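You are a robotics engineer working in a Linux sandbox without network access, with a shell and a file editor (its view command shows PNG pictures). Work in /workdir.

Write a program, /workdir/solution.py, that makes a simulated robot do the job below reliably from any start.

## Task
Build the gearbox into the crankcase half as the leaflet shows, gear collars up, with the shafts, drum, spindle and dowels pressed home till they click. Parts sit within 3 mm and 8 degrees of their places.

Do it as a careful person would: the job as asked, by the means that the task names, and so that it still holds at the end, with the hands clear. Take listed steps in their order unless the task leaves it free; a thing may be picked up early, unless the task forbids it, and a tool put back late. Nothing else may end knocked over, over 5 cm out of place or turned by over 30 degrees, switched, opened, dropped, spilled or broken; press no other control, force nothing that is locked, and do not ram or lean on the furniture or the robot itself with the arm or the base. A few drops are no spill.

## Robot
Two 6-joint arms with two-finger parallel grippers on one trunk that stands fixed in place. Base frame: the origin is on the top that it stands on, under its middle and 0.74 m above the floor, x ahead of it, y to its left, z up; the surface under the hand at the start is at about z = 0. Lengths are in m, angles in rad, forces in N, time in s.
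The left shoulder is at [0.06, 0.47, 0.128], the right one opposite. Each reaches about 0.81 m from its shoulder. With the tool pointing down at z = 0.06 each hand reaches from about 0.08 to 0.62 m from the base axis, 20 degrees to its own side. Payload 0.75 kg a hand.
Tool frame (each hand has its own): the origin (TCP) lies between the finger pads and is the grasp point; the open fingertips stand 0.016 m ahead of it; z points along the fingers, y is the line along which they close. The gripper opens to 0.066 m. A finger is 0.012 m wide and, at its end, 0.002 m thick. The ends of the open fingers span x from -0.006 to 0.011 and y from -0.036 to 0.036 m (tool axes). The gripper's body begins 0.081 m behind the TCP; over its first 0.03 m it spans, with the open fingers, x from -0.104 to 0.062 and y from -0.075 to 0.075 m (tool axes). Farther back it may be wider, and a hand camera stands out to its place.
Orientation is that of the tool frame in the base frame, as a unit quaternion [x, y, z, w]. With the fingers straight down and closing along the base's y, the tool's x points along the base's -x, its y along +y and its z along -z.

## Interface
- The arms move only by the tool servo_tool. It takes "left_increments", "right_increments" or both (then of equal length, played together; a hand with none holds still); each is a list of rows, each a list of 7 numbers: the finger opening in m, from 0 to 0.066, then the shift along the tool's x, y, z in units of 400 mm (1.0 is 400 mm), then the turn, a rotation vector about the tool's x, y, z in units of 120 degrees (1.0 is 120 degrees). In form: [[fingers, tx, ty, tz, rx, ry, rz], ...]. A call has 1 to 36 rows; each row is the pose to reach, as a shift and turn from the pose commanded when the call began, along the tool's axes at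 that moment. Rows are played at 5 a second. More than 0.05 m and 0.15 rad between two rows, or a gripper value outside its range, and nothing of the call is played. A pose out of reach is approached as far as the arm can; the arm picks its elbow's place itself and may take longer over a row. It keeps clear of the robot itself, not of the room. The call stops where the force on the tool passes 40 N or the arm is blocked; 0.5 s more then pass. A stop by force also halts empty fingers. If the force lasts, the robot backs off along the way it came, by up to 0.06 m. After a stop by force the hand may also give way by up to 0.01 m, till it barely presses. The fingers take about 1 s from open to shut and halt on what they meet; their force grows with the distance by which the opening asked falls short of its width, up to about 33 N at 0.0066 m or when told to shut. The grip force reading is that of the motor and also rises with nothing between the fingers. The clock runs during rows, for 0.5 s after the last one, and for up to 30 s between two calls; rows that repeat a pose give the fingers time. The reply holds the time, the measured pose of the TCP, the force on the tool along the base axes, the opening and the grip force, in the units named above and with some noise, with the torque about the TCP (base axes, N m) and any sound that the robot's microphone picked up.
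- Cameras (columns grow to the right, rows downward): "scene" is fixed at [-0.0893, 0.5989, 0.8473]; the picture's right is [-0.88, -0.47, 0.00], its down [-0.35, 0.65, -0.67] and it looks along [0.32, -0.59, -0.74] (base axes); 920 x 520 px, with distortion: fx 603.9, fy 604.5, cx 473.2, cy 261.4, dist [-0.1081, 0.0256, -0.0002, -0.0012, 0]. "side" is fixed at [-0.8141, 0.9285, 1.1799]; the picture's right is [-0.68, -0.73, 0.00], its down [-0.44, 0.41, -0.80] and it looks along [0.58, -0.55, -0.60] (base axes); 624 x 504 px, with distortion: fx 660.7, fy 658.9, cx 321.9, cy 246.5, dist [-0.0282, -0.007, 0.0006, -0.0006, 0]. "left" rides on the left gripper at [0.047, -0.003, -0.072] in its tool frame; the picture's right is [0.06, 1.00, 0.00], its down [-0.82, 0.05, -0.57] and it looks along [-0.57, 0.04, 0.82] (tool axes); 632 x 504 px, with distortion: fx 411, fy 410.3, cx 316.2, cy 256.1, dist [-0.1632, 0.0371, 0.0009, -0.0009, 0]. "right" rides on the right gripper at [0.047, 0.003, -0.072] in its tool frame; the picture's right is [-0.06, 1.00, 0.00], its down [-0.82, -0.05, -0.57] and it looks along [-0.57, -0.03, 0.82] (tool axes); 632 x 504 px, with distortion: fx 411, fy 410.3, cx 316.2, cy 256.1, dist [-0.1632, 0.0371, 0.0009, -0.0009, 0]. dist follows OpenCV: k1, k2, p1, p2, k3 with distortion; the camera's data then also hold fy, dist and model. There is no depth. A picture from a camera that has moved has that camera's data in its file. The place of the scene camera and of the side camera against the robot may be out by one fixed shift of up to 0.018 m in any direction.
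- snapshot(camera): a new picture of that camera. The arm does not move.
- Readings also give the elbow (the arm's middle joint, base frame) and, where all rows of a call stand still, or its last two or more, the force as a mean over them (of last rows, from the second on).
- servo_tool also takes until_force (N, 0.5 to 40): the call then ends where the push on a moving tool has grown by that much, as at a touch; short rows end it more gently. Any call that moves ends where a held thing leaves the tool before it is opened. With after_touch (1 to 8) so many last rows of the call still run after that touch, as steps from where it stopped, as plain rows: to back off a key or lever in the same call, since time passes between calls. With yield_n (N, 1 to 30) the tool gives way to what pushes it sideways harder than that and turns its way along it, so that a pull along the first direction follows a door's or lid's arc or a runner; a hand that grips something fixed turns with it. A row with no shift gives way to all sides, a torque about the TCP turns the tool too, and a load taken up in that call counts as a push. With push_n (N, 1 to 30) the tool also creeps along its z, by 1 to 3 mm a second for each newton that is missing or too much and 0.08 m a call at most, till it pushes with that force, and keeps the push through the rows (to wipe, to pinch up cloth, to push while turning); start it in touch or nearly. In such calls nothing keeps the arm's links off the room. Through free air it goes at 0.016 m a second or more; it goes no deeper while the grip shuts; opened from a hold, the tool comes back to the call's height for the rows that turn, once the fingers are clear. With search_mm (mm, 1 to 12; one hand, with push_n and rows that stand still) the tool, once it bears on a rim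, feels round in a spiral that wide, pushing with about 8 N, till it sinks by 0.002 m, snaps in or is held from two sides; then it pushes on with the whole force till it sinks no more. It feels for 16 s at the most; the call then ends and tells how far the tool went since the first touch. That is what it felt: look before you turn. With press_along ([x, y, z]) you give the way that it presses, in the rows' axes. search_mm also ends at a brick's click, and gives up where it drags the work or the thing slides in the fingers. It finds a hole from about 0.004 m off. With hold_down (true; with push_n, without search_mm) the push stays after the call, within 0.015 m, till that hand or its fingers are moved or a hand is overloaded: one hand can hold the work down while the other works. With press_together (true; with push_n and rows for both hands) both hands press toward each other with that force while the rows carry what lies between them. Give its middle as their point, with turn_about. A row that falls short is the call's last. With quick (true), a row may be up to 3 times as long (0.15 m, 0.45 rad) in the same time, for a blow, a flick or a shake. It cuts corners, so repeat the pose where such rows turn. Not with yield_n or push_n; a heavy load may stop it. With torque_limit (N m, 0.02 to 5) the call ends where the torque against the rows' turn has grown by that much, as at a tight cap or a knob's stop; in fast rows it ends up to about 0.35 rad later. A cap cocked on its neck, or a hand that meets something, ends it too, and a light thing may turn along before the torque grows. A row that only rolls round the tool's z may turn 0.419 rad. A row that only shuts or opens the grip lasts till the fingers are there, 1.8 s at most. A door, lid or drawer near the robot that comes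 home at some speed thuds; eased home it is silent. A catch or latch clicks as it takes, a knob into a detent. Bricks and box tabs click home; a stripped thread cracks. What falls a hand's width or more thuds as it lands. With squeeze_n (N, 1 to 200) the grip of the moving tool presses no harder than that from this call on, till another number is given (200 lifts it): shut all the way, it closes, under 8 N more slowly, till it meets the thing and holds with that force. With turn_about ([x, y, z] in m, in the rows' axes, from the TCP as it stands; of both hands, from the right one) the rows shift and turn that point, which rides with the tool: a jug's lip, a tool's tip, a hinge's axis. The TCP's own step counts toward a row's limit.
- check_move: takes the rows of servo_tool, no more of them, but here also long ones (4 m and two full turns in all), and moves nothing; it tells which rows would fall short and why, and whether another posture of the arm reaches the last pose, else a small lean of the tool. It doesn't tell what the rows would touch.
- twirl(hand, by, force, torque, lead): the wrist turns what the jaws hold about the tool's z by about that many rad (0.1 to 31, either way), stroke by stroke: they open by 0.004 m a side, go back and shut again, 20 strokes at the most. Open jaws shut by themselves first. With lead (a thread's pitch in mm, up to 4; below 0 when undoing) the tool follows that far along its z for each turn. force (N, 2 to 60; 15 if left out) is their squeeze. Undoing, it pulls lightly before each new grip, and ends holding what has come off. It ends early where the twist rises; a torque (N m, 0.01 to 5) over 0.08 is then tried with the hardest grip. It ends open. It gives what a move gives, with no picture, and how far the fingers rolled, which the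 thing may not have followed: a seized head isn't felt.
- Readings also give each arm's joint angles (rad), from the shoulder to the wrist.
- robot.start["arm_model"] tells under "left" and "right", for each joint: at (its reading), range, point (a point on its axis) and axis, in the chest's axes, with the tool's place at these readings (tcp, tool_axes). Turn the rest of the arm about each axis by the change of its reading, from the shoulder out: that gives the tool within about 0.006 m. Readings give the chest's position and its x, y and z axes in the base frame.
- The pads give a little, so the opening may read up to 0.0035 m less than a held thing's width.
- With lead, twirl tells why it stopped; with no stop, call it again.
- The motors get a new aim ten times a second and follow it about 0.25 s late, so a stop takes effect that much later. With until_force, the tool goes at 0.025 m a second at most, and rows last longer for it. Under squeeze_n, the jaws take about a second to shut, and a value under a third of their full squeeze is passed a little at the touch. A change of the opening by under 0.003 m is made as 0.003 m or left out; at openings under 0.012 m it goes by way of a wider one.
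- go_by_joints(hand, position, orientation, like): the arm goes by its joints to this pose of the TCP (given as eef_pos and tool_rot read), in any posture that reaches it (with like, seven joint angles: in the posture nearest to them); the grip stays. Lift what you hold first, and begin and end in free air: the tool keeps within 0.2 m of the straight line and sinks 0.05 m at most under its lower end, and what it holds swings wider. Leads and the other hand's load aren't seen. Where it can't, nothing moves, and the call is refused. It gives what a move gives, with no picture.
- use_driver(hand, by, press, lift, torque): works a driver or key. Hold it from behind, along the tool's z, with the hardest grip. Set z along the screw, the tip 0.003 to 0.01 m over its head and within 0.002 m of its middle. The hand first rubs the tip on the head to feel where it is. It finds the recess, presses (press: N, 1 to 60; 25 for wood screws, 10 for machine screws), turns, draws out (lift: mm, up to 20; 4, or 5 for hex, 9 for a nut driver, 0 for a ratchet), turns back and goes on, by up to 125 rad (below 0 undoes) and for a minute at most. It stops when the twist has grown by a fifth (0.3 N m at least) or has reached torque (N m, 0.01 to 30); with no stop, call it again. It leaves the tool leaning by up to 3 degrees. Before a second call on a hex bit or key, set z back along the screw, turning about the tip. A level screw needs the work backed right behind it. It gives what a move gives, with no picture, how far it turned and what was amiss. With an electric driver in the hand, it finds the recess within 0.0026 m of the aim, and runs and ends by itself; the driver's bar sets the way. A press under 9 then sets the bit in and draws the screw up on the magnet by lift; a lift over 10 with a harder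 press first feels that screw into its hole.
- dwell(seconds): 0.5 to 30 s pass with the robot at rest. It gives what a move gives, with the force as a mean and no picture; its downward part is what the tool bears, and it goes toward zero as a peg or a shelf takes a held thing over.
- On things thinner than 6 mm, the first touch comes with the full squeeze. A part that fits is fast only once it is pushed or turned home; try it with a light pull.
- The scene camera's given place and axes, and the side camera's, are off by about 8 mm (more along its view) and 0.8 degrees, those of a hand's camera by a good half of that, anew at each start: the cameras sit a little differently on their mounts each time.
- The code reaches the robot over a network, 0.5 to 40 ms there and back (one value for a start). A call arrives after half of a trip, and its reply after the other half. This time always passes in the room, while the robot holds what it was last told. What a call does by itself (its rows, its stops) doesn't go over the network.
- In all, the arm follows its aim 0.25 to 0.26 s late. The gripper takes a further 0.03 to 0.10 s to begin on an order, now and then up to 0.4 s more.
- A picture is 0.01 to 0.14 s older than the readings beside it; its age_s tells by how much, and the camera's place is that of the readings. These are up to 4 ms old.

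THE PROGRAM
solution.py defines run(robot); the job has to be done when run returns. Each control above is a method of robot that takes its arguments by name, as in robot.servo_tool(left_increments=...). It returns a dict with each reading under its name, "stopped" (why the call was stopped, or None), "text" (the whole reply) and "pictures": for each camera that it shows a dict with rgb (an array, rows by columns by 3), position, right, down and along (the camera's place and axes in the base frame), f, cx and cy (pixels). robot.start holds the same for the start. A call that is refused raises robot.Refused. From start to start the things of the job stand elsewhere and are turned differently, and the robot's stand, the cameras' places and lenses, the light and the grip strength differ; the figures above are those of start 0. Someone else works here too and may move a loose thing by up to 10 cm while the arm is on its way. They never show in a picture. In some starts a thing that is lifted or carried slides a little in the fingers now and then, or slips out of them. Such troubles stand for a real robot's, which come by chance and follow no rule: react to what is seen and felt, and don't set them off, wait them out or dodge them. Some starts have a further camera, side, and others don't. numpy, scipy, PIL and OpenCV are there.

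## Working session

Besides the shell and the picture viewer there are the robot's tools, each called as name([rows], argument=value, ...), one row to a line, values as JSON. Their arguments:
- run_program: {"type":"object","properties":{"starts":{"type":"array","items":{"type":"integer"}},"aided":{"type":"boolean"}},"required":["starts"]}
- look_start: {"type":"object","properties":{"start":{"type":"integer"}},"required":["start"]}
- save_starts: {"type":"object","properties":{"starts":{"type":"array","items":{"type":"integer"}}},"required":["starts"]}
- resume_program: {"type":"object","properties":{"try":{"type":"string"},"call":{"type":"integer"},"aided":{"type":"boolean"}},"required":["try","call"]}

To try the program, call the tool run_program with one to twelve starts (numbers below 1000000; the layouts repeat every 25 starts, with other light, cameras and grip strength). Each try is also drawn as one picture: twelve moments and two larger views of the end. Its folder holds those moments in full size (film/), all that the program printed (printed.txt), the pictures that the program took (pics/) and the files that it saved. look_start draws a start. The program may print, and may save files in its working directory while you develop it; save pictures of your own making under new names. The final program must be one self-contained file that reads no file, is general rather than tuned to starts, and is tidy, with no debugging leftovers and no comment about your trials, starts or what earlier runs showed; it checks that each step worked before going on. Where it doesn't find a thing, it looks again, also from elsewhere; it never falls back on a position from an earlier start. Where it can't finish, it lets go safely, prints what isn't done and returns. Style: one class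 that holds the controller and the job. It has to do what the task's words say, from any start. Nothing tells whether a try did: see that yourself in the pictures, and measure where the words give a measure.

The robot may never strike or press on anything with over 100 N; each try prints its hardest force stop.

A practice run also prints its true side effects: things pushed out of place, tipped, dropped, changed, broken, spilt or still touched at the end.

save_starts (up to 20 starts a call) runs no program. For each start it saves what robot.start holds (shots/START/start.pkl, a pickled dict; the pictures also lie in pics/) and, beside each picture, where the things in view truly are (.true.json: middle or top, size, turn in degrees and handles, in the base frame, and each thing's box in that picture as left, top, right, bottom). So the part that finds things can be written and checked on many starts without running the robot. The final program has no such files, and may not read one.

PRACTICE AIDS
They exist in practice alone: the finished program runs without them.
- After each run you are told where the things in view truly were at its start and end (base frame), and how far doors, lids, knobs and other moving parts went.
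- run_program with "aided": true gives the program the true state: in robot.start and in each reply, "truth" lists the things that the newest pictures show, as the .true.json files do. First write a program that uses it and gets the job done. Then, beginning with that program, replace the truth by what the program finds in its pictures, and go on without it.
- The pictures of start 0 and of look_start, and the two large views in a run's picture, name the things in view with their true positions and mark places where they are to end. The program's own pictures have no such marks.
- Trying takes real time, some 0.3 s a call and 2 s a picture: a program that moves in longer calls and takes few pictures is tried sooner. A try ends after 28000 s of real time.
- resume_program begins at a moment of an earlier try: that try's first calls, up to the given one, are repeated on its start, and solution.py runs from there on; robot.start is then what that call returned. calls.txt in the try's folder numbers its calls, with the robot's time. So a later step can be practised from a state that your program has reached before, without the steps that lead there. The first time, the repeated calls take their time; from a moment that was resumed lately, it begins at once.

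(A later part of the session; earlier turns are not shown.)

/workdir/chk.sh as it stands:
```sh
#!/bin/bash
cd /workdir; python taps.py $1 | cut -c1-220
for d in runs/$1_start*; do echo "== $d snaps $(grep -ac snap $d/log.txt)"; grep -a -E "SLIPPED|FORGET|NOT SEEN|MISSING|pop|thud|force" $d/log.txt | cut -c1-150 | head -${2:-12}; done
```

run_program(starts=[237,239,240,241,242,244])

```text
start 237: the program ran to its end; ended at 1973 s after 1050 calls; force stops 0; side effects: none; picture: runs/059_start237/film.png
truly, at the start (base frame, m): largest countershaft gear middle [0.319, -0.406, 0.008], turned 95.0 degrees; large countershaft gear middle [0.229, -0.281, 0.008], turned 120.0 degrees; small countershaft gear middle [0.159, -0.176, 0.008], turned -156.0 degrees; smallest countershaft gear middle [0.182, -0.045, 0.007], turned 29.0 degrees; small mainshaft gear middle [0.188, 0.032, 0.008], turned -39.0 degrees; medium mainshaft gear middle [0.379, 0.168, 0.008], turned -9.0 degrees; large mainshaft gear middle [0.165, 0.235, 0.007], turned -78.0 degrees; kick pinion middle [0.541, 0.151, 0.005], turned 8.0 degrees; shift fork middle [0.454, 0.014, 0.008], turned 81.0 degrees; shift fork middle [0.533, 0.266, 0.008], turned 21.0 degrees; thrust washer middle [0.445, -0.344, 0.025], turned -88.0 degrees; thrust washer middle [0.447, -0.4, 0.025], turned -88.0 degrees; oil strainer middle [0.402, -0.41, 0.033], turned -88.0 degrees; mainshaft middle [0.435, 0.245, 0.051], turned -90.0 degrees; countershaft middle [0.435, 0.195, 0.051], turned -90.0 degrees; shift drum middle [0.288, 0.12, 0.015], turned -103.0 degrees
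truly, at the end (base frame, m): largest countershaft gear middle [0.325, -0.14, 0.048], turned -16.0 degrees; large countershaft gear middle [0.325, -0.14, 0.064], turned -12.0 degrees; small countershaft gear middle [0.325, -0.14, 0.08], turned 104.0 degrees; smallest countershaft gear middle [0.325, -0.14, 0.095], turned -22.0 degrees; small mainshaft gear middle [0.325, -0.1, 0.064], turned 142.0 degrees; medium mainshaft gear middle [0.325, -0.1, 0.08], turned -79.0 degrees; large mainshaft gear middle [0.325, -0.1, 0.095], turned 50.0 degrees; kick pinion middle [0.301, -0.178, 0.05], turned -79.0 degrees; shift fork middle [0.344, -0.111, 0.09], turned 152.0 degrees; shift fork middle [0.344, -0.129, 0.074], turned -152.0 degrees; thrust washer middle [0.325, -0.14, 0.102], turned -15.0 degrees; thrust washer middle [0.325, -0.1, 0.102], turned 21.0 degrees; oil strainer middle [0.282, -0.078, 0.044], turned -91.0 degrees; mainshaft middle [0.325, -0.1, 0.073], turned 148.0 degrees; countershaft middle [0.325, -0.14, 0.073], turned -165.0 degrees; shift drum middle [0.388, -0.12, 0.068], turned -54.0 degrees
The gearbox is built.

start 239: the program ran to its end; ended at 1910 s after 984 calls; force stops 0; side effects: none; picture: runs/059_start239/film.png
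truly, at the start (base frame, m): largest countershaft gear middle [0.173, -0.137, 0.008], turned 23.0 degrees; large countershaft gear middle [0.206, -0.254, 0.008], turned -52.0 degrees; small countershaft gear middle [0.253, -0.43, 0.008], turned 46.0 degrees; smallest countershaft gear middle [0.473, -0.129, 0.007], turned -60.0 degrees; small mainshaft gear middle [0.187, -0.057, 0.008], turned 46.0 degrees; medium mainshaft gear middle [0.344, 0.229, 0.008], turned -173.0 degrees; large mainshaft gear middle [0.352, 0.15, 0.007], turned -140.0 degrees; kick pinion middle [0.163, 0.194, 0.005], turned -3.0 degrees; shift fork middle [0.197, 0.021, 0.008], turned -140.0 degrees; shift fork middle [0.057, 0.159, 0.008], turned 62.0 degrees; thrust washer middle [0.472, -0.276, 0.025], turned -103.0 degrees; thrust washer middle [0.459, -0.331, 0.025], turned -103.0 degrees; oil strainer middle [0.412, -0.328, 0.033], turned -103.0 degrees; mainshaft middle [0.466, 0.32, 0.051], turned -102.0 degrees; countershaft middle [0.456, 0.271, 0.051], turned -102.0 degrees; shift drum middle [0.245, 0.299, 0.015], turned -146.0 degrees
truly, at the end (base frame, m): largest countershaft gear middle [0.325, -0.09, 0.048], turned -60.0 degrees; large countershaft gear middle [0.325, -0.09, 0.064], turned 111.0 degrees; small countershaft gear middle [0.325, -0.09, 0.08], turned -34.0 degrees; smallest countershaft gear middle [0.325, -0.09, 0.095], turned -39.0 degrees; small mainshaft gear middle [0.325, -0.05, 0.064], turned -155.0 degrees; medium mainshaft gear middle [0.325, -0.05, 0.08], turned 67.0 degrees; large mainshaft gear middle [0.325, -0.05, 0.095], turned 161.0 degrees; kick pinion middle [0.301, -0.128, 0.05], turned -48.0 degrees; shift fork middle [0.344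, -0.061, 0.09], turned 151.0 degrees; shift fork middle [0.344, -0.08, 0.074], turned -150.0 degrees; thrust washer middle [0.325, -0.05, 0.102], turned 11.0 degrees; thrust washer middle [0.325, -0.09, 0.102], turned -1.0 degrees; oil strainer middle [0.282, -0.028, 0.044], turned 90.0 degrees; mainshaft middle [0.325, -0.05, 0.073], turned 124.0 degrees; countershaft middle [0.325, -0.09, 0.073], turned 142.0 degrees; shift drum middle [0.388, -0.07, 0.068], turned 60.0 degrees
The gearbox is built.

start 240: the program ran to its end; ended at 1638 s after 887 calls; force stops 0; side effects: none; picture: runs/059_start240/film.png
truly, at the start (base frame, m): largest countershaft gear middle [0.149, -0.251, 0.008], turned 114.0 degrees; large countershaft gear middle [0.407, -0.406, 0.008], turned 36.0 degrees; small countershaft gear middle [0.295, -0.431, 0.008], turned -76.0 degrees; smallest countershaft gear middle [0.323, -0.221, 0.007], turned 4.0 degrees; small mainshaft gear middle [0.525, 0.105, 0.008], turned 28.0 degrees; medium mainshaft gear middle [0.168, 0.013, 0.008], turned -69.0 degrees; large mainshaft gear middle [0.24, 0.305, 0.007], turned 129.0 degrees; kick pinion middle [0.688, 0.263, 0.005], turned -22.0 degrees; shift fork middle [0.404, 0.263, 0.008], turned -26.0 degrees; shift fork middle [0.618, 0.299, 0.008], turned -107.0 degrees; thrust washer middle [0.513, -0.246, 0.025], turned -112.0 degrees; thrust washer middle [0.492, -0.298, 0.025], turned -112.0 degrees; oil strainer middle [0.446, -0.288, 0.033], turned -112.0 degrees; mainshaft middle [0.477, 0.345, 0.051], turned -84.0 degrees; countershaft middle [0.482, 0.295, 0.051], turned -84.0 degrees; shift drum middle [0.317, 0.217, 0.015], turned -133.0 degrees
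truly, at the end (base frame, m): largest countershaft gear middle [0.375, -0.04, 0.048], turned -32.0 degrees; large countershaft gear middle [0.375, -0.04, 0.064], turned -141.0 degrees; small countershaft gear middle [0.375, -0.04, 0.08], turned -98.0 degrees; smallest countershaft gear middle [0.375, -0.04, 0.095], turned 175.0 degrees; small mainshaft gear middle [0.375, 0.0, 0.064], turned 9.0 degrees; medium mainshaft gear middle [0.375, 0.0, 0.08], turned 10.0 degrees; large mainshaft gear middle [0.375, 0.0, 0.095], turned -107.0 degrees; kick pinion middle [0.351, -0.077, 0.05], turned 175.0 degrees; shift fork middle [0.394, -0.01, 0.09], turned 150.0 degrees; shift fork middle [0.394, -0.029, 0.074], turned -151.0 degrees; thrust washer middle [0.375, 0.0, 0.102], turned -40.0 degrees; thrust washer middle [0.375, -0.04, 0.102], turned -19.0 degrees; oil strainer middle [0.332, 0.023, 0.044], turned -90.0 degrees; mainshaft middle [0.375, 0.0, 0.073], turned 146.0 degrees; countershaft middle [0.375, -0.04, 0.073], turned 152.0 degrees; shift drum middle [0.438, -0.02, 0.068], turned 62.0 degrees
The gearbox is built.

start 241: the program ran to its end; ended at 1847 s after 955 calls; force stops 0; side effects: none; picture: runs/059_start241/film.png
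truly, at the start (base frame, m): largest countershaft gear middle [0.155, -0.277, 0.008], turned 69.0 degrees; large countershaft gear middle [0.102, -0.107, 0.008], turned -174.0 degrees; small countershaft gear middle [0.206, -0.365, 0.008], turned 38.0 degrees; smallest countershaft gear middle [0.336, -0.188, 0.007], turned 61.0 degrees; small mainshaft gear middle [0.238, 0.118, 0.008], turned -123.0 degrees; medium mainshaft gear middle [0.322, 0.335, 0.008], turned -12.0 degrees; large mainshaft gear middle [0.526, 0.123, 0.007], turned -6.0 degrees; kick pinion middle [0.224, 0.009, 0.005], turned 146.0 degrees; shift fork middle [0.411, 0.242, 0.008], turned 173.0 degrees; shift fork middle [0.063, 0.309, 0.008], turned 151.0 degrees; thrust washer middle [0.433, -0.287, 0.025], turned -104.0 degrees; thrust washer middle [0.419, -0.342, 0.025], turned -104.0 degrees; oil strainer middle [0.373, -0.338, 0.033], turned -104.0 degrees; mainshaft middle [0.508, 0.36, 0.051], turned -97.0 degrees; countershaft middle [0.502, 0.311, 0.051], turned -97.0 degrees; shift drum middle [0.239, 0.216, 0.015], turned 166.0 degrees
truly, at the end (base frame, m): largest countershaft gear middle [0.375, -0.04, 0.048], turned -89.0 degrees; large countershaft gear middle [0.375, -0.04, 0.064], turned 91.0 degrees; small countershaft gear middle [0.375, -0.04, 0.08], turned -73.0 degrees; smallest countershaft gear middle [0.375, -0.04, 0.095], turned -20.0 degrees; medium mainshaft gear middle [0.375, 0.0, 0.08], turned 155.0 degrees; large mainshaft gear middle [0.375, 0.0, 0.095], turned -37.0 degrees; kick pinion middle [0.351, -0.078, 0.05], turned 47.0 degrees; shift fork middle [0.394, -0.01, 0.09], turned 151.0 degrees; shift fork middle [0.394, -0.03, 0.074], turned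 -151.0 degrees; thrust washer middle [0.375, 0.0, 0.102], turned -11.0 degrees; thrust washer middle [0.375, -0.04, 0.102], turned 150.0 degrees; oil strainer middle [0.332, 0.022, 0.044], turned 91.0 degrees; mainshaft middle [0.375, 0.0, 0.073], turned 153.0 degrees; countershaft middle [0.375, -0.04, 0.073], turned 151.0 degrees; shift drum middle [0.438, -0.02, 0.068], turned -146.0 degrees; kick spindle middle [0.351, -0.078, 0.08], turned -132.0 degrees
The gearbox is built.

start 242: the program ran to its end; ended at 1904 s after 1034 calls; force stops 0; side effects: none; picture: runs/059_start242/film.png
truly, at the start (base frame, m): largest countershaft gear middle [0.192, -0.151, 0.008], turned 62.0 degrees; large countershaft gear middle [0.303, -0.343, 0.008], turned -33.0 degrees; small countershaft gear middle [0.077, -0.299, 0.008], turned 132.0 degrees; smallest countershaft gear middle [0.412, -0.43, 0.007], turned 156.0 degrees; small mainshaft gear middle [0.271, 0.283, 0.008], turned 156.0 degrees; medium mainshaft gear middle [0.353, 0.305, 0.008], turned -92.0 degrees; large mainshaft gear middle [0.552, 0.256, 0.007], turned -84.0 degrees; kick pinion middle [0.136, -0.015, 0.005], turned 101.0 degrees; shift fork middle [0.15, 0.327, 0.008], turned 59.0 degrees; shift fork middle [0.119, 0.21, 0.008], turned 97.0 degrees; thrust washer middle [0.471, -0.246, 0.025], turned -88.0 degrees; thrust washer middle [0.473, -0.302, 0.025], turned -88.0 degrees; oil strainer middle [0.427, -0.311, 0.033], turned -88.0 degrees; mainshaft middle [0.485, 0.351, 0.051], turned -98.0 degrees; countershaft middle [0.478, 0.301, 0.051], turned -98.0 degrees; shift drum middle [0.3, 0.212, 0.015], turned 17.0 degrees
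truly, at the end (base frame, m): largest countershaft gear middle [0.325, -0.04, 0.048], turned -43.0 degrees; large countershaft gear middle [0.325, -0.04, 0.064], turned 158.0 degrees; small countershaft gear middle [0.325, -0.04, 0.08], turned -18.0 degrees; smallest countershaft gear middle [0.325, -0.04, 0.095], turned -5.0 degrees; small mainshaft gear middle [0.325, 0.0, 0.064], turned -14.0 degrees; medium mainshaft gear middle [0.325, 0.0, 0.08], turned 95.0 degrees; large mainshaft gear middle [0.325, 0.0, 0.095], turned -163.0 degrees; kick pinion middle [0.302, -0.078, 0.05], turned 2.0 degrees; shift fork middle [0.344, -0.011, 0.09], turned 152.0 degrees; shift fork middle [0.344, -0.03, 0.074], turned -150.0 degrees; thrust washer middle [0.325, 0.0, 0.102], turned -38.0 degrees; thrust washer middle [0.325, -0.04, 0.102], turned -11.0 degrees; oil strainer middle [0.282, 0.022, 0.044], turned -91.0 degrees; mainshaft middle [0.325, 0.0, 0.073], turned 132.0 degrees; countershaft middle [0.325, -0.04, 0.073], turned 160.0 degrees; shift drum middle [0.388, -0.02, 0.068], turned 51.0 degrees
The gearbox is built.

start 244: the program ran to its end; ended at 1621 s after 829 calls; force stops 0; side effects: none; picture: runs/059_start244/film.png
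truly, at the start (base frame, m): largest countershaft gear middle [0.478, -0.385, 0.008], turned -115.0 degrees; large countershaft gear middle [0.206, -0.296, 0.008], turned -31.0 degrees; small countershaft gear middle [0.255, -0.436, 0.008], turned 147.0 degrees; smallest countershaft gear middle [0.509, -0.073, 0.007], turned 165.0 degrees; small mainshaft gear middle [0.156, 0.084, 0.008], turned 60.0 degrees; medium mainshaft gear middle [0.532, 0.121, 0.008], turned -145.0 degrees; large mainshaft gear middle [0.58, 0.3, 0.007], turned 6.0 degrees; kick pinion middle [0.106, 0.136, 0.005], turned -75.0 degrees; shift fork middle [0.21, 0.242, 0.008], turned -173.0 degrees; shift fork middle [0.355, 0.219, 0.008], turned -34.0 degrees; thrust washer middle [0.41, -0.21, 0.025], turned -97.0 degrees; thrust washer middle [0.403, -0.266, 0.025], turned -97.0 degrees; oil strainer middle [0.357, -0.269, 0.033], turned -97.0 degrees; mainshaft middle [0.48, 0.347, 0.051], turned -81.0 degrees; countershaft middle [0.488, 0.297, 0.051], turned -81.0 degrees; shift drum middle [0.378, 0.327, 0.015], turned 9.0 degrees
truly, at the end (base frame, m): largest countershaft gear middle [0.375, -0.04, 0.048], turned 57.0 degrees; large countershaft gear middle [0.375, -0.04, 0.064], turned 179.0 degrees; small countershaft gear middle [0.375, -0.04, 0.08], turned 95.0 degrees; smallest countershaft gear middle [0.375, -0.04, 0.095], turned -113.0 degrees; small mainshaft gear middle [0.375, 0.0, 0.064], turned 142.0 degrees; medium mainshaft gear middle [0.375, 0.0, 0.08], turned 110.0 degrees; large mainshaft gear middle [0.375, 0.0, 0.095], turned -47.0 degrees; kick pinion middle [0.351, -0.078, 0.05], turned -158.0 degrees; shift fork middle [0.394, -0.01, 0.09], turned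 151.0 degrees; shift fork middle [0.394, -0.03, 0.074], turned -151.0 degrees; thrust washer middle [0.375, 0.0, 0.102], turned -21.0 degrees; thrust washer middle [0.375, -0.04, 0.102], turned 170.0 degrees; oil strainer middle [0.332, 0.022, 0.044], turned 90.0 degrees; mainshaft middle [0.375, 0.0, 0.073], turned 146.0 degrees; countershaft middle [0.375, -0.04, 0.073], turned 153.0 degrees; shift drum middle [0.438, -0.02, 0.068], turned 58.0 degrees
The gearbox is built.
```

```bash
cd /workdir && ./chk.sh 059 2>&1 | tail -80; diff gearbox.py tmp/gearbox_v17.py && echo same; wc -l gearbox.py
```

```text
059_start237 L10 CS1. MS1. g1. g1. g1. FK1. g1. g1. FK1. g1. g1. W1. W1. SP1. DR1. PI1 PI1. ST1. DO2pp DO1 DO2p. DO1ppp DO1 DO3p. L0 [1048 1474s
059_start239 CS1. MS1. g1. g1. g1. FK1 FK1. g1. g1. FK1. g1. g1. W1. W1. SP1. DR1. PI1. ST1. DO1pp DO1 DO1p. DO0F DO1 DO1ppp DO1 DO1p. L0 [982 1483s
059_start240 CS1. MS1. g0F g1. g1. g1. FK1. g1. g1. FK1. g1. g1. W1. W1. SP2. DR2. PI1 PI1. ST1. DO3p. DO1 DO2p. L0 [885 1221s
059_start241 CS1. MS1. g1. g1. g1. FK1. g1. g1. FK1. g1. g1. W1. W1. SP3. DR0!SF DR1. PI0!SF PI1. ST2. DO1pp DO1 DO1p. DO1 DO1p. L0 [953 1446s
059_start242 L3 CS1. MS1. g1. g1. g1. FK1. g1. g1. FK1. g1. g1. W1. W1. SP1. DR1. PI1. ST1. DO2pp DO1 DO1p. DO1ppp DO1 DO1pp. L0 [1032 1402s
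059_start244 L20 CS1. MS1. g1. g1. g1. FK1. g1. g0!SF g1. FK1. g1. g1. W1. W1. SP1. DR1. PI1. ST1. DO3p. DO1p. L0 [827 1204s
== runs/059_start237 snaps 6
== runs/059_start239 snaps 6
[806 1191s] FORGET case dowel
== runs/059_start240 snaps 6
[130 192s]    rest moved [0. 0. 0.] rot [0. 0. 0.] tilt 0.0 found 0.03  MISSING
[133 193s] FORGET largest countershaft gear
== runs/059_start241 snaps 6
[610 855s] SLIPPED shift drum width 0.0 at [251.3 187.3 175.9]
[610 855s] FORGET shift drum
[655 978s] SLIPPED kick pinion width 0.0 at [227.6   5.2 149.2]
[656 979s] FORGET kick pinion
== runs/059_start242 snaps 6
== runs/059_start244 snaps 6
[383 534s] SLIPPED small countershaft gear width 0.0 at [ 267.3 -430.4  173.4]
[383 534s] FORGET small countershaft gear
same
2006 gearbox.py
```

```bash
cd /workdir && sed -n 1,420p gearbox.py
```

```text
"""Builds the gearbox into the crankcase half, in the leaflet's order.

Lengths are in millimetres, angles in radians, and poses are 4 x 4 matrices in the base frame.
"""
from contextlib import suppress
from itertools import product
from operator import itemgetter
from types import SimpleNamespace as Record

import cv2
import numpy as np
from scipy.ndimage import map_coordinates
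from scipy.optimize import least_squares, linear_sum_assignment
from scipy.spatial import KDTree

DEG = np.pi / 180
X, Y, Z = np.eye(3)
first = itemgetter(0)


def altered(record, **changes):
    return Record(**{**vars(record), **changes})


# ---------------------------------------------------------------- poses

def shift(x=0.0, y=0.0, z=0.0):
    pose = np.eye(4)
    pose[:3, 3] = x, y, z
    return pose


def turn(rotation_vector):
    pose = np.eye(4)
    pose[:3, :3] = cv2.Rodrigues(np.asarray(rotation_vector, float))[0]
    return pose


def motion(twist):
    """The pose for a shift and a rotation vector."""
    pose = turn(twist[3:])
    pose[:3, 3] = twist[:3]
    return pose


def twist_of(pose):
    rotation = pose[:3, :3]
    axis = np.array([rotation[2, 1] - rotation[1, 2], rotation[0, 2] - rotation[2, 0],
                     rotation[1, 0] - rotation[0, 1]]) / 2
    sine, cosine = np.linalg.norm(axis), (np.trace(rotation) - 1) / 2
    if cosine < -0.99:
        return np.r_[pose[:3, 3], cv2.Rodrigues(rotation)[0].ravel()]
    return np.r_[pose[:3, 3], axis * (np.arctan2(sine, cosine) / max(sine, 1e-12))]


def inverse(pose):
    result = np.eye(4)
    result[:3, :3] = pose[:3, :3].T
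    result[:3, 3] = -pose[:3, 3] @ pose[:3, :3]
    return result


def carry(pose, points):
    return np.asarray(points, float) @ pose[:3, :3].T + pose[:3, 3]


def apart(pose, other, lever):
    """How far two poses differ, with a turn counted as the way that a point at this lever goes."""
    return np.linalg.norm(twist_of(inverse(pose) @ other) * np.repeat([1, lever], 3))


def unit(vectors):
    return vectors / np.maximum(np.linalg.norm(vectors, axis=-1, keepdims=True), 1e-12)


def spokes(angles):
    """Level unit vectors at these angles."""
    return np.c_[np.cos(angles), np.sin(angles), 0 * angles]


def pointing_down(heading=0.0, lean=0.0):
    """The tool's attitude; with a lean above zero the fingertips lead along the heading."""
    return turn(Z * heading) @ turn(Y * (np.pi - lean))


# ---------------------------------------------------------------- the arms

SIDE = {"left": -1, "right": 1}
OTHER = {"left": "right", "right": "left"}
SHOULDER = {"left": np.array([60.0, 470.0, 127.9]), "right": np.array([60.0, -470.0, 127.9])}
UPPER_ARM, FOREARM, WRIST_TO_TCP = np.array([59.5, 0.0, 300.0]), 300.0, 199.7
JOINT_RANGE = np.array([[-3.05, -1.81, 0.30, -3.05, 0.20, -3.05], [1.34, 1.22, 3.10, 3.05, 2.19, 3.05]])
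KEEP_OUT = np.array([[60.0, 470.0, 10.0, 140.0], [60.0, -470.0, 10.0, 140.0], [0.0, 0.0, 30.0, 90.0]])
JOINT_PLAY = np.array([3.8, 1.2, 1.2, 1.5, 1.4, 4.0]) * 1e-3
JOINT_PLAY_BY_LOAD = np.array([0.0, 1.25, 1.3, 0.0, 0.0, 0.0]) * 1e-3
JOINT_SAG = np.array([0.0, 2.4, 2.6, 6.0, 2.0, 0.0]) * 1e-3
JOINT_STIFFNESS = np.array([70.0, 200.0, 220.0, 45.0, 75.0, 24.0])
ROW_UNITS = np.repeat([400.0, 120 * DEG], 3)
CAMERA_MOUNT = {"left": motion(np.r_[47.0, -3.4, -71.3, np.array([-28.04, -26.46, 83.54]) * DEG]),
                "right": motion(np.r_[46.9, 2.5, -71.7, np.array([-26.82, -28.52, 90.14]) * DEG])}


def arm_chain(hand, joints):
    """The tool's pose, and a point on each joint's axis with that axis."""
    axes = np.array([Z * SIDE[hand], Y, Y, Z * SIDE[hand], Y, Z * SIDE[hand]])
    links = (SHOULDER[hand], np.zeros(3), UPPER_ARM, Z * FOREARM, np.zeros(3), np.zeros(3))
    pose, points, directions = np.eye(4), [], []
    for link, axis, angle in zip(links, axes, joints):
        pose = pose @ motion(np.r_[link, axis * angle])
        points.append(pose[:3, 3])
        directions.append(pose[:3, :3] @ axis)
    return pose @ shift(z=WRIST_TO_TCP), np.array(points), np.array(directions)


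def arm_joints(hand, pose):
    """The elbow-up joint angles for a tool pose; a pose out of reach gives a stretched elbow."""
    wrist = pose[:3, 3] - WRIST_TO_TCP * pose[:3, 2] - SHOULDER[hand]
    upper, crook = np.linalg.norm(UPPER_ARM), np.arctan2(UPPER_ARM[0], UPPER_ARM[2])
    bearing = np.arctan2(wrist[1], wrist[0])
    bend = np.arccos(np.clip((wrist @ wrist - upper ** 2 - FOREARM ** 2) / (2 * upper * FOREARM), -1, 1))
    pitch = (np.arctan2(np.hypot(wrist[0], wrist[1]), wrist[2])
             - np.arctan2(FOREARM * np.sin(bend), upper + FOREARM * np.cos(bend)))
    rest = (turn(Z * bearing) @ turn(Y * (pitch + bend))).T @ pose
    side = SIDE[hand]
    return np.array([bearing * side, pitch - crook, bend + crook, np.arctan2(rest[1, 2], rest[0, 2]) * side,
                     np.arccos(np.clip(rest[2, 2], -1, 1)), np.arctan2(rest[2, 1], -rest[2, 0]) * side])


def within_reach(hand, pose):
    """The pose, drawn toward the shoulder at its own height if it lies too far out."""
    wrist = pose[:3, 3] - WRIST_TO_TCP * pose[:3, 2] - SHOULDER[hand]
    spread = np.hypot(wrist[0], wrist[1])
    excess = max(0.0, 1 - np.sqrt(max(598 ** 2 - wrist[2] ** 2, 1.0)) / spread)
    return shift(*(-excess * wrist[:2])) @ pose


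def joint_margin(joints):
    """How far the joints are from their limits, and the upper arm from leaning out over the stand's side."""
    return min((joints - JOINT_RANGE[0]).min(), (JOINT_RANGE[1] - joints).min(),
               0.19 + np.sin(joints[1]) * np.sin(joints[0]))


def sag_and_play(hand, joints):
    """How far the arm's weight turns each joint, and how far a motor must lead its joint to overcome friction."""
    tool, points, axes = arm_chain(hand, joints)
    torque = np.zeros(6)
    for mass, centre, carried_by in ((0.8, 0.3 * points[1] + 0.7 * points[2], 2),
                                     (0.9, 0.5 * (points[2] + points[3]), 3),
                                     (0.9, carry(tool, [-10, 0, -125]), 6)):
        lever, hinges = centre - points[:carried_by], axes[:carried_by]
        torque[:carried_by] += 9.81e-3 * mass * (lever[:, 0] * hinges[:, 1] - lever[:, 1] * hinges[:, 0])
    return JOINT_SAG * torque, JOINT_PLAY + JOINT_PLAY_BY_LOAD * abs(torque)


# ---------------------------------------------------------------- shapes

def disc(radius, bottom, top, x=0.0, y=0.0):
    """A solid is an upright prism: centre, yaw, half length, half width, corner radius, bottom, top."""
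    return x, y, 0.0, 0.0, 0.0, radius, bottom, top


def block(start, end, width, bottom, top):
    (x, y), (dx, dy) = np.add(start, end) / 2, np.subtract(end, start)
    return x, y, np.arctan2(dy, dx), np.hypot(dx, dy) / 2, width / 2, 0.0, bottom, top


def wall(corners, width, bottom, top):
    return [block(start, end, width, bottom, top) for start, end in zip(corners, corners[1:])]


def distances(solids, points):
    """The signed distance from each point to the nearest of the solids."""
    x, y, yaw, length, width, radius, bottom, top = np.asarray(solids, np.float32).T
    points = np.asarray(points, np.float32)
    dx, dy = points[..., :1] - x, points[..., 1:2] - y
    along = abs(dx * np.cos(yaw) + dy * np.sin(yaw)) - length
    across = abs(dy * np.cos(yaw) - dx * np.sin(yaw)) - width
    flat = np.hypot(np.maximum(along, 0), np.maximum(across, 0)) + np.minimum(np.maximum(along, across), 0) - radius
    tall = np.maximum(points[..., 2:] - top, bottom - points[..., 2:])
    return (np.hypot(np.maximum(flat, 0), np.maximum(tall, 0)) + np.minimum(np.maximum(flat, tall), 0)).min(-1)


def outline(solid, spacing):
    """Points round a solid's footprint, and their outward normals."""
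    x, y, yaw, length, width, radius = solid[:6]
    if radius:
        normals = spokes(np.linspace(0, 2 * np.pi, int(2 * np.pi * radius / spacing) + 4, endpoint=False))
        return [x, y, 0] + radius * normals, normals
    corners = np.array([[1, 1, 0], [-1, 1, 0], [-1, -1, 0], [1, -1, 0]]) * [length, width, 0]
    sides = [np.linspace(a, b, int(np.linalg.norm(b - a) / spacing) + 1, endpoint=False)
             for a, b in zip(corners, np.roll(corners, -1, 0))]
    normals = np.concatenate([np.tile(normal, (len(side), 1)) for side, normal in zip(sides, (Y, -X, -Y, X))])
    return carry(shift(x, y) @ turn(Z * yaw), np.concatenate(sides)), carry(turn(Z * yaw), normals)


def skin(solids, spacing):
    """Points on the sides of the solids."""
    return np.concatenate([outline(solid, spacing)[0] + Z * height for solid in solids
                           for height in np.linspace(solid[6], solid[7], int((solid[7] - solid[6]) / spacing) + 2)])


def finger_slice(z):
    """The finger's extent along the tool's x and, from its pad outward, along y."""
    sections = np.array([[-72, -30, 24, 8, 30], [-50, -33, 29, 7, 27], [-20, -20, 18, 3.5, 18],
                         [0, -11, 13, 1, 10], [16, -4.5, 9.5, 0, 2.5]])
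    return [np.interp(z, sections[:, 0], column) for column in sections[:, 1:].T]


def finger_skin():
    slices = []
    for z in (16, 13, 10, 6, 2, -2, -7, -12, -18, -25, -32, -40, -48, -56, -64, -72):
        back, front, inner, outer = finger_slice(z)
        middle = (inner + outer) / 2
        slices.append(outline(block((back, middle), (front, middle), outer - inner, z, z), 4.5 - z / 16)[0] + Z * z)
    return np.concatenate(slices)


FINGER = finger_skin()
FINGER_FACE = np.array([[x, 0, z] for z in np.arange(-24, 16.1, 1.0) for x in np.linspace(*finger_slice(z)[:2], 12)])
HAND_BODY = np.concatenate([
    skin([block((-38, 0), (30, 0), 158, -108, -71), block((20, 0), (64, 0), 26, -125, -68),
          block((-122, 0), (-45, 0), 58, -150, -87), block((-18, 0), (10, 0), 130, -72, -71),
          block((-100, 0), (-65, 0), 20, -88, -87)], 13),
    skin([block((-52, 0), (32, 0), 76, -235, -110)], 24)])


def hand_skin(*openings):
    finger = np.concatenate([FINGER + Y * opening / 2 for opening in openings])
    return np.concatenate([finger, finger * [1, -1, 1], HAND_BODY])


def pinch_pose(x, y, low, high, attitude):
    """The tool pose whose pads reach down to `low` and, up to `high`, are centred on the place."""
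    face = carry(attitude, FINGER_FACE)
    lowest = face[:, 2].min()
    centre = face[face[:, 2] <= lowest + high - low].mean(0)
    return shift(x - centre[0], y - centre[1], low - lowest) @ attitude


# ---------------------------------------------------------------- the parts

UNSEEN, BENCH, RED, STEEL, BROWN, YELLOW = range(6)


def model(kind, colour, solids, profiles=(), body=None, bore=0.0, tipped=None):
    """A part as it stands when built in, with its origin on its axis at its foot.

    `solids` are what it bumps with. In a picture it shows its `profiles` and the upright edges of its `body`,
    which can be seen through within the radius `bore`. When tipped over, it may look like another model.
    """
    points = skin(solids, 6)
    corners = [np.concatenate([outline(solid, 3)[0] + Z * height for height in solid[6:]]) for solid in solids]
    return Record(kind=kind, colour=colour, solids=np.array(solids), skin=points, corners=corners, profiles=profiles,
                  body=np.array(body or solids), bore=bore, tipped=tipped,
                  middle=((points.min(0) + points.max(0)) / 2).round(),
                  height=max(solid[7] for solid in solids), radius=max(solid[5] for solid in solids))


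def rings(*circles, centre=(0, 0)):
    """Profiles for radii and heights. A profile is a closed line of corners, anticlockwise, with its bottom and top."""
    angles = np.linspace(0, 2 * np.pi, 41)
    return [(centre + radius * np.c_[np.cos(angles), np.sin(angles)], height, height) for radius, height in circles]


def rectangle(length, width, bottom, top):
    return np.array([(1, 1), (-1, 1), (-1, -1), (1, -1), (1, 1)]) * [length / 2, width / 2], bottom, top


def tipped_gear(radius, *collar):
    """A gear as it shows from its side or from below."""
    solids = [disc(radius + 1.8, 0, 10), *collar]
    rims = [(solid[5], height) for solid in solids for height in solid[6:]]
    return model("gear", STEEL, solids, rings((7.6, 0), (7.6, solids[-1][7]), *rims))


def gear(diameter, height):
    radius, collar = diameter / 2, disc(12, 10, height)
    grooves = [(radius - inset, 10) for inset in (3.0, 4.2) if radius > 17]
    profiles = rings((7.6, height), (12, height), (12, 10), (radius + 1.8, 10), *grooves)
    return model("gear", STEEL, [disc(radius, 0, 10), collar], profiles, [collar], tipped=tipped_gear(radius, collar))


def shaft(colour, solids, circles):
    return model("shaft", colour, [disc(6, 0, 11.5), *solids], rings((5.9, 0), *circles))


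PRONG = [(47, 14.7), (39, 14.7), (30.5, 11), (25.5, 3)]
FORK_SIDE = np.array([(28.7, 3), (31.5, 9), (38, 12.7), (47.8, 12.8), (47.8, 16.8), (40.5, 17.2), (36, 16.3),
                      (29, 12.2), (24.5, 6), (6, 6)])
FORK_PROFILE = np.r_[FORK_SIDE[::-1] * [1, -1], FORK_SIDE], 0, 4
PINION_TEETH = [(radius, (18 * tooth + flank) * DEG) for tooth in range(21)
                for radius, flank in ((13.3, -5.8), (16.4, -2.5), (16.4, 2.5), (13.3, 5.8))][:81]
PINION_PROFILE = np.array([(radius * np.cos(angle), radius * np.sin(angle)) for radius, angle in PINION_TEETH]), 10, 10
SHAFT_TIP = [disc(6.7, 78, 85), disc(5.6, 86.5, 89)]
MODELS = {
    "mainshaft": shaft(STEEL, [disc(10.1, 11.5, 27.5), disc(7.3, 27.5, 78), *SHAFT_TIP],
                       [(10.1, 21.5), (10.1, 27.5), (6.7, 78), (5, 89)]),
    "countershaft": shaft(STEEL, [disc(7.3, 11.5, 78), *SHAFT_TIP], [(7.2, 11.5), (6.7, 78), (5, 89)]),
    "kick spindle": shaft(BROWN, [disc(12.2, 11.5, 15), disc(7.5, 15, 102.5), disc(5.5, 102.5, 104.5)],
                          [(12.2, 11.5), (12, 15), (7.5, 15), (7.5, 102.5), (5.5, 104.5)]),
    "largest countershaft gear": gear(58, 16),
    "large countershaft gear": gear(52, 16),
    "small countershaft gear": gear(46, 16),
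    "smallest countershaft gear": gear(37, 13),
    "small mainshaft gear": gear(26, 16),
    "medium mainshaft gear": gear(32, 16),
    "large mainshaft gear": gear(42, 13),
    "kick pinion": model("gear", BROWN, [disc(14.5, 0, 10)], [*rings((7.6, 10)), PINION_PROFILE], [disc(12.6, 0, 10)],
                         tipped=tipped_gear(14.5)),
    "shift fork": model("fork", YELLOW, [disc(8, 0, 16), block((5, 0), (27, 0), 11.5, 0, 4), *wall(PRONG, 4.3, 0, 4),
                                           *wall(np.multiply(PRONG, [1, -1]), 4.3, 0, 4)],
                        [*rings((5.3, 16), (8, 16), (8, 0), (5.3, 0)), FORK_PROFILE], [disc(8, 0, 16)]),
    "thrust washer": model("washer", STEEL, [disc(13, 0, 2)], rings((7.7, 2), (13, 2), (13, 0))),
    "shift drum": model("drum", STEEL, [disc(6, 0, 12), disc(15, 12, 68), disc(6, 68, 80)],
                        rings((5, 0), (6, 1), (6, 12), (15, 12.5), (15, 67.5), (6, 68), (6, 79), (5, 80)),
                        [disc(6, 1, 12), disc(15, 12.5, 67.5), disc(6, 68, 79)]),
    "oil strainer": model("strainer", STEEL, [block((-18, 0), (18, 0), 5, 0, 34)], [rectangle(36, 5, 0, 34)]),
    "case dowel": model("dowel", STEEL, [disc(5, 0, 24)], rings((3.4, 0), (4, 0), (5, 1), (5, 23), (4, 24), (3.4, 24)),
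                        [disc(5, 1, 23)], 3.5)}
# What shows at a washer's place while the washer isn't there.
BARE_COLLAR = model("gear", STEEL, [disc(12, -3, 0)], rings((7.7, 0), (12, 0), (12, -3)))

MAIN, COUNTER, RAIL, SPINDLE, DRUM = (0, 0), (0, -40), (35.7, -20), (-23.7, -77.8), (63, -20)
DOWELS = (-50, 72), (52, -94)


def stage(name, place, seat, entry, drops=(0,), yaw=0.0):
    """A part's place in the case, the heights of its foot when seated and when entering, and where it may be let go."""
    return Record(name=name, seat=shift(*place, seat) @ turn(Z * yaw * DEG), entry=entry, drops=drops)


STAGES = (
    stage("countershaft", COUNTER, 28.5, 40, (0, 3)),
    stage("mainshaft", MAIN, 28.5, 40, (0, 3)),
    stage("largest countershaft gear", COUNTER, 40, 117.5, (0, 8, 16)),
    stage("small mainshaft gear", MAIN, 56, 117.5, (0, 8)),
    stage("large countershaft gear", COUNTER, 56, 117.5, (0, 8)),
    stage("shift fork", RAIL, 66, 106.5, yaw=-150.7),
    stage("medium mainshaft gear", MAIN, 72, 117.5, (0, 8)),
    stage("small countershaft gear", COUNTER, 72, 117.5, (0, 8)),
    stage("shift fork", RAIL, 82, 106.5, yaw=150.7),
    stage("large mainshaft gear", MAIN, 88, 117.5, (0, 6)),
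    stage("smallest countershaft gear", COUNTER, 88, 117.5, (0, 6)),
    stage("thrust washer", MAIN, 101, 117.5, (1, 4)),
    stage("thrust washer", COUNTER, 101, 117.5, (1, 4)),
    stage("kick spindle", SPINDLE, 28.5, 40, (0, 3)),
    stage("shift drum", DRUM, 28.5, 40, (0, 3)),
    stage("kick pinion", SPINDLE, 45, 133, (0, 8, 16, 26)),
    stage("oil strainer", (-43, 22), 27, 44, (0, 5), 90),
    stage("case dowel", DOWELS[0], 45, 55, (0, 2, 4)),
    stage("case dowel", DOWELS[1], 45, 55, (0, 2, 4)))
PRESSED = ("shaft", "drum", "dowel")
# For each kind of part: the depth at which it is surely in, and the forces that feel it in.
ENTRY = {"shaft": (5, (4, 7, 10)), "drum": (5, (4, 7, 10)), "dowel": (5.8, (4, 6, 8)), "fork": (7, (4, 7, 9)),
         "strainer": (5, (3, 5, 7)), "gear": (8, (2, 4, 5)), "washer": (7, (1, 2, 3))}

RIM = [(-59, -75), (-60, 0), (-56, 50), (-47, 85), (-30, 106), (0, 114), (30, 108), (48, 90), (55, 60), (63, 30),
       (82, 5), (87, -20), (81, -55), (62, -86), (35, -100), (-10, -111), (-40, -104), (-54, -92), (-59, -75)]
LUGS = (-62, 33), (-62, -77), (-12, -113), (75, -58), (87, 2), (55, 72), (42, 101), (-14, 114)
CASE = [block((-80, -2.5), (110, -2.5), 265, 0, 8), block((-55, -5), (50, -5), 190, 0, 22), *wall(RIM, 9, 0, 54),
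        disc(19.5, 0, 40, *MAIN), disc(19.5, 0, 40, *COUNTER), disc(33.5, 0, 39, 6, 72), disc(12, 0, 40, *SPINDLE),
        disc(12, 0, 40, *DRUM), *(disc(10, 0, 55, *place) for place in DOWELS),
        disc(7, 0, 66, *RAIL), disc(5, 0, 106.5, *RAIL),
        block((-43.2, 0), (-43.2, 8), 13, 0, 44), block((-43.2, 36), (-43.2, 44), 13, 0, 44),
        *(disc(7, 0, 54, *lug) for lug in LUGS), *(disc(8, 0, 15, x, y) for x in (-68, 98) for y in (-123, 118))]
ROBOT = [disc(54, 0, 65), disc(42, 0, 130), disc(28, 0, 260, -20),
         *(disc(radius, 0, top, *SHOULDER[hand][:2])
           for hand in SIDE for radius, top in ((108, 16), (72, 90), (64, 200)))]
RACKS = (
    Record(length=213, width=46, ribs=[],
           slots=(("mainshaft", shift(-80.5, 0, 6)), ("countershaft", shift(-30.5, 0, 6)),
                  ("kick spindle", shift(79.5, 0, 6)))),
    Record(length=136, width=90,
           ribs=[block((-29, 11), (-29, 43), 7, 0, 24), block((27, 11), (27, 43), 7, 0, 24),
                 block((14, -21), (60, -21), 18, 0, 24)],
           slots=(("thrust washer", shift(-29, 27, 24)), ("thrust washer", shift(27, 27, 24)),
                  ("oil strainer", shift(37, -21, 16)))))
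RACK_TOP = 16.0


# ---------------------------------------------------------------- pictures

def project(view, points):
    local = carry(inverse(view.camera), points)
    depth = np.maximum(local[..., 2], 1.0)
    x, y = np.clip(local[..., 0] / depth, -1.4, 1.4), np.clip(local[..., 1] / depth, -1.4, 1.4)
    k1, k2, p1, p2 = view.distortion[:4]
    r2 = x * x + y * y
    gain = 1 + k1 * r2 + k2 * r2 * r2
    bent = np.stack([x * gain + 2 * p1 * x * y + p2 * (r2 + 2 * x * x),
                     y * gain + p1 * (r2 + 2 * y * y) + 2 * p2 * x * y], -1)
    return bent * view.focal + view.centre


def sight_lines(view, pixels):
    matrix = np.array([[view.focal[0], 0, view.centre[0]], [0, view.focal[1], view.centre[1]], [0, 0, 1]])
    flat = cv2.undistortPointsIter(np.asarray(pixels, float).reshape(-1, 1, 2), matrix, view.distortion,
                                   None, None, (cv2.TERM_CRITERIA_COUNT, 12, 0)).reshape(-1, 2)
    return np.c_[flat, np.ones(len(flat))] @ view.camera[:3, :3].T


def onto_level(view, pixels, height):
    lines, eye = sight_lines(view, pixels), view.camera[:3, 3]
    return eye + lines * ((height - eye[2]) / np.minimum(lines[:, 2], -1e-3))[:, None]


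def sample(image, pixels):
    return map_coordinates(image, [pixels[..., 1], pixels[..., 0]], order=1, mode="nearest")


def colour_channels(rgb):
    red, green, blue = cv2.split(cv2.GaussianBlur(rgb.astype(np.float32), (0, 0), 0.7))
    return {"light": np.log((red + green + blue) / 3 + 8), "red": 2 * (red - green) / (red + green + 16),
            "blue": 2 * (blue - red) / (blue + red + 16)}


def finger_mask(view):
    mask = np.zeros(view.rgb.shape[:2], np.uint8)
    camera = altered(view, camera=inverse(view.tool) @ view.camera)
    for side in (1, -1):
```

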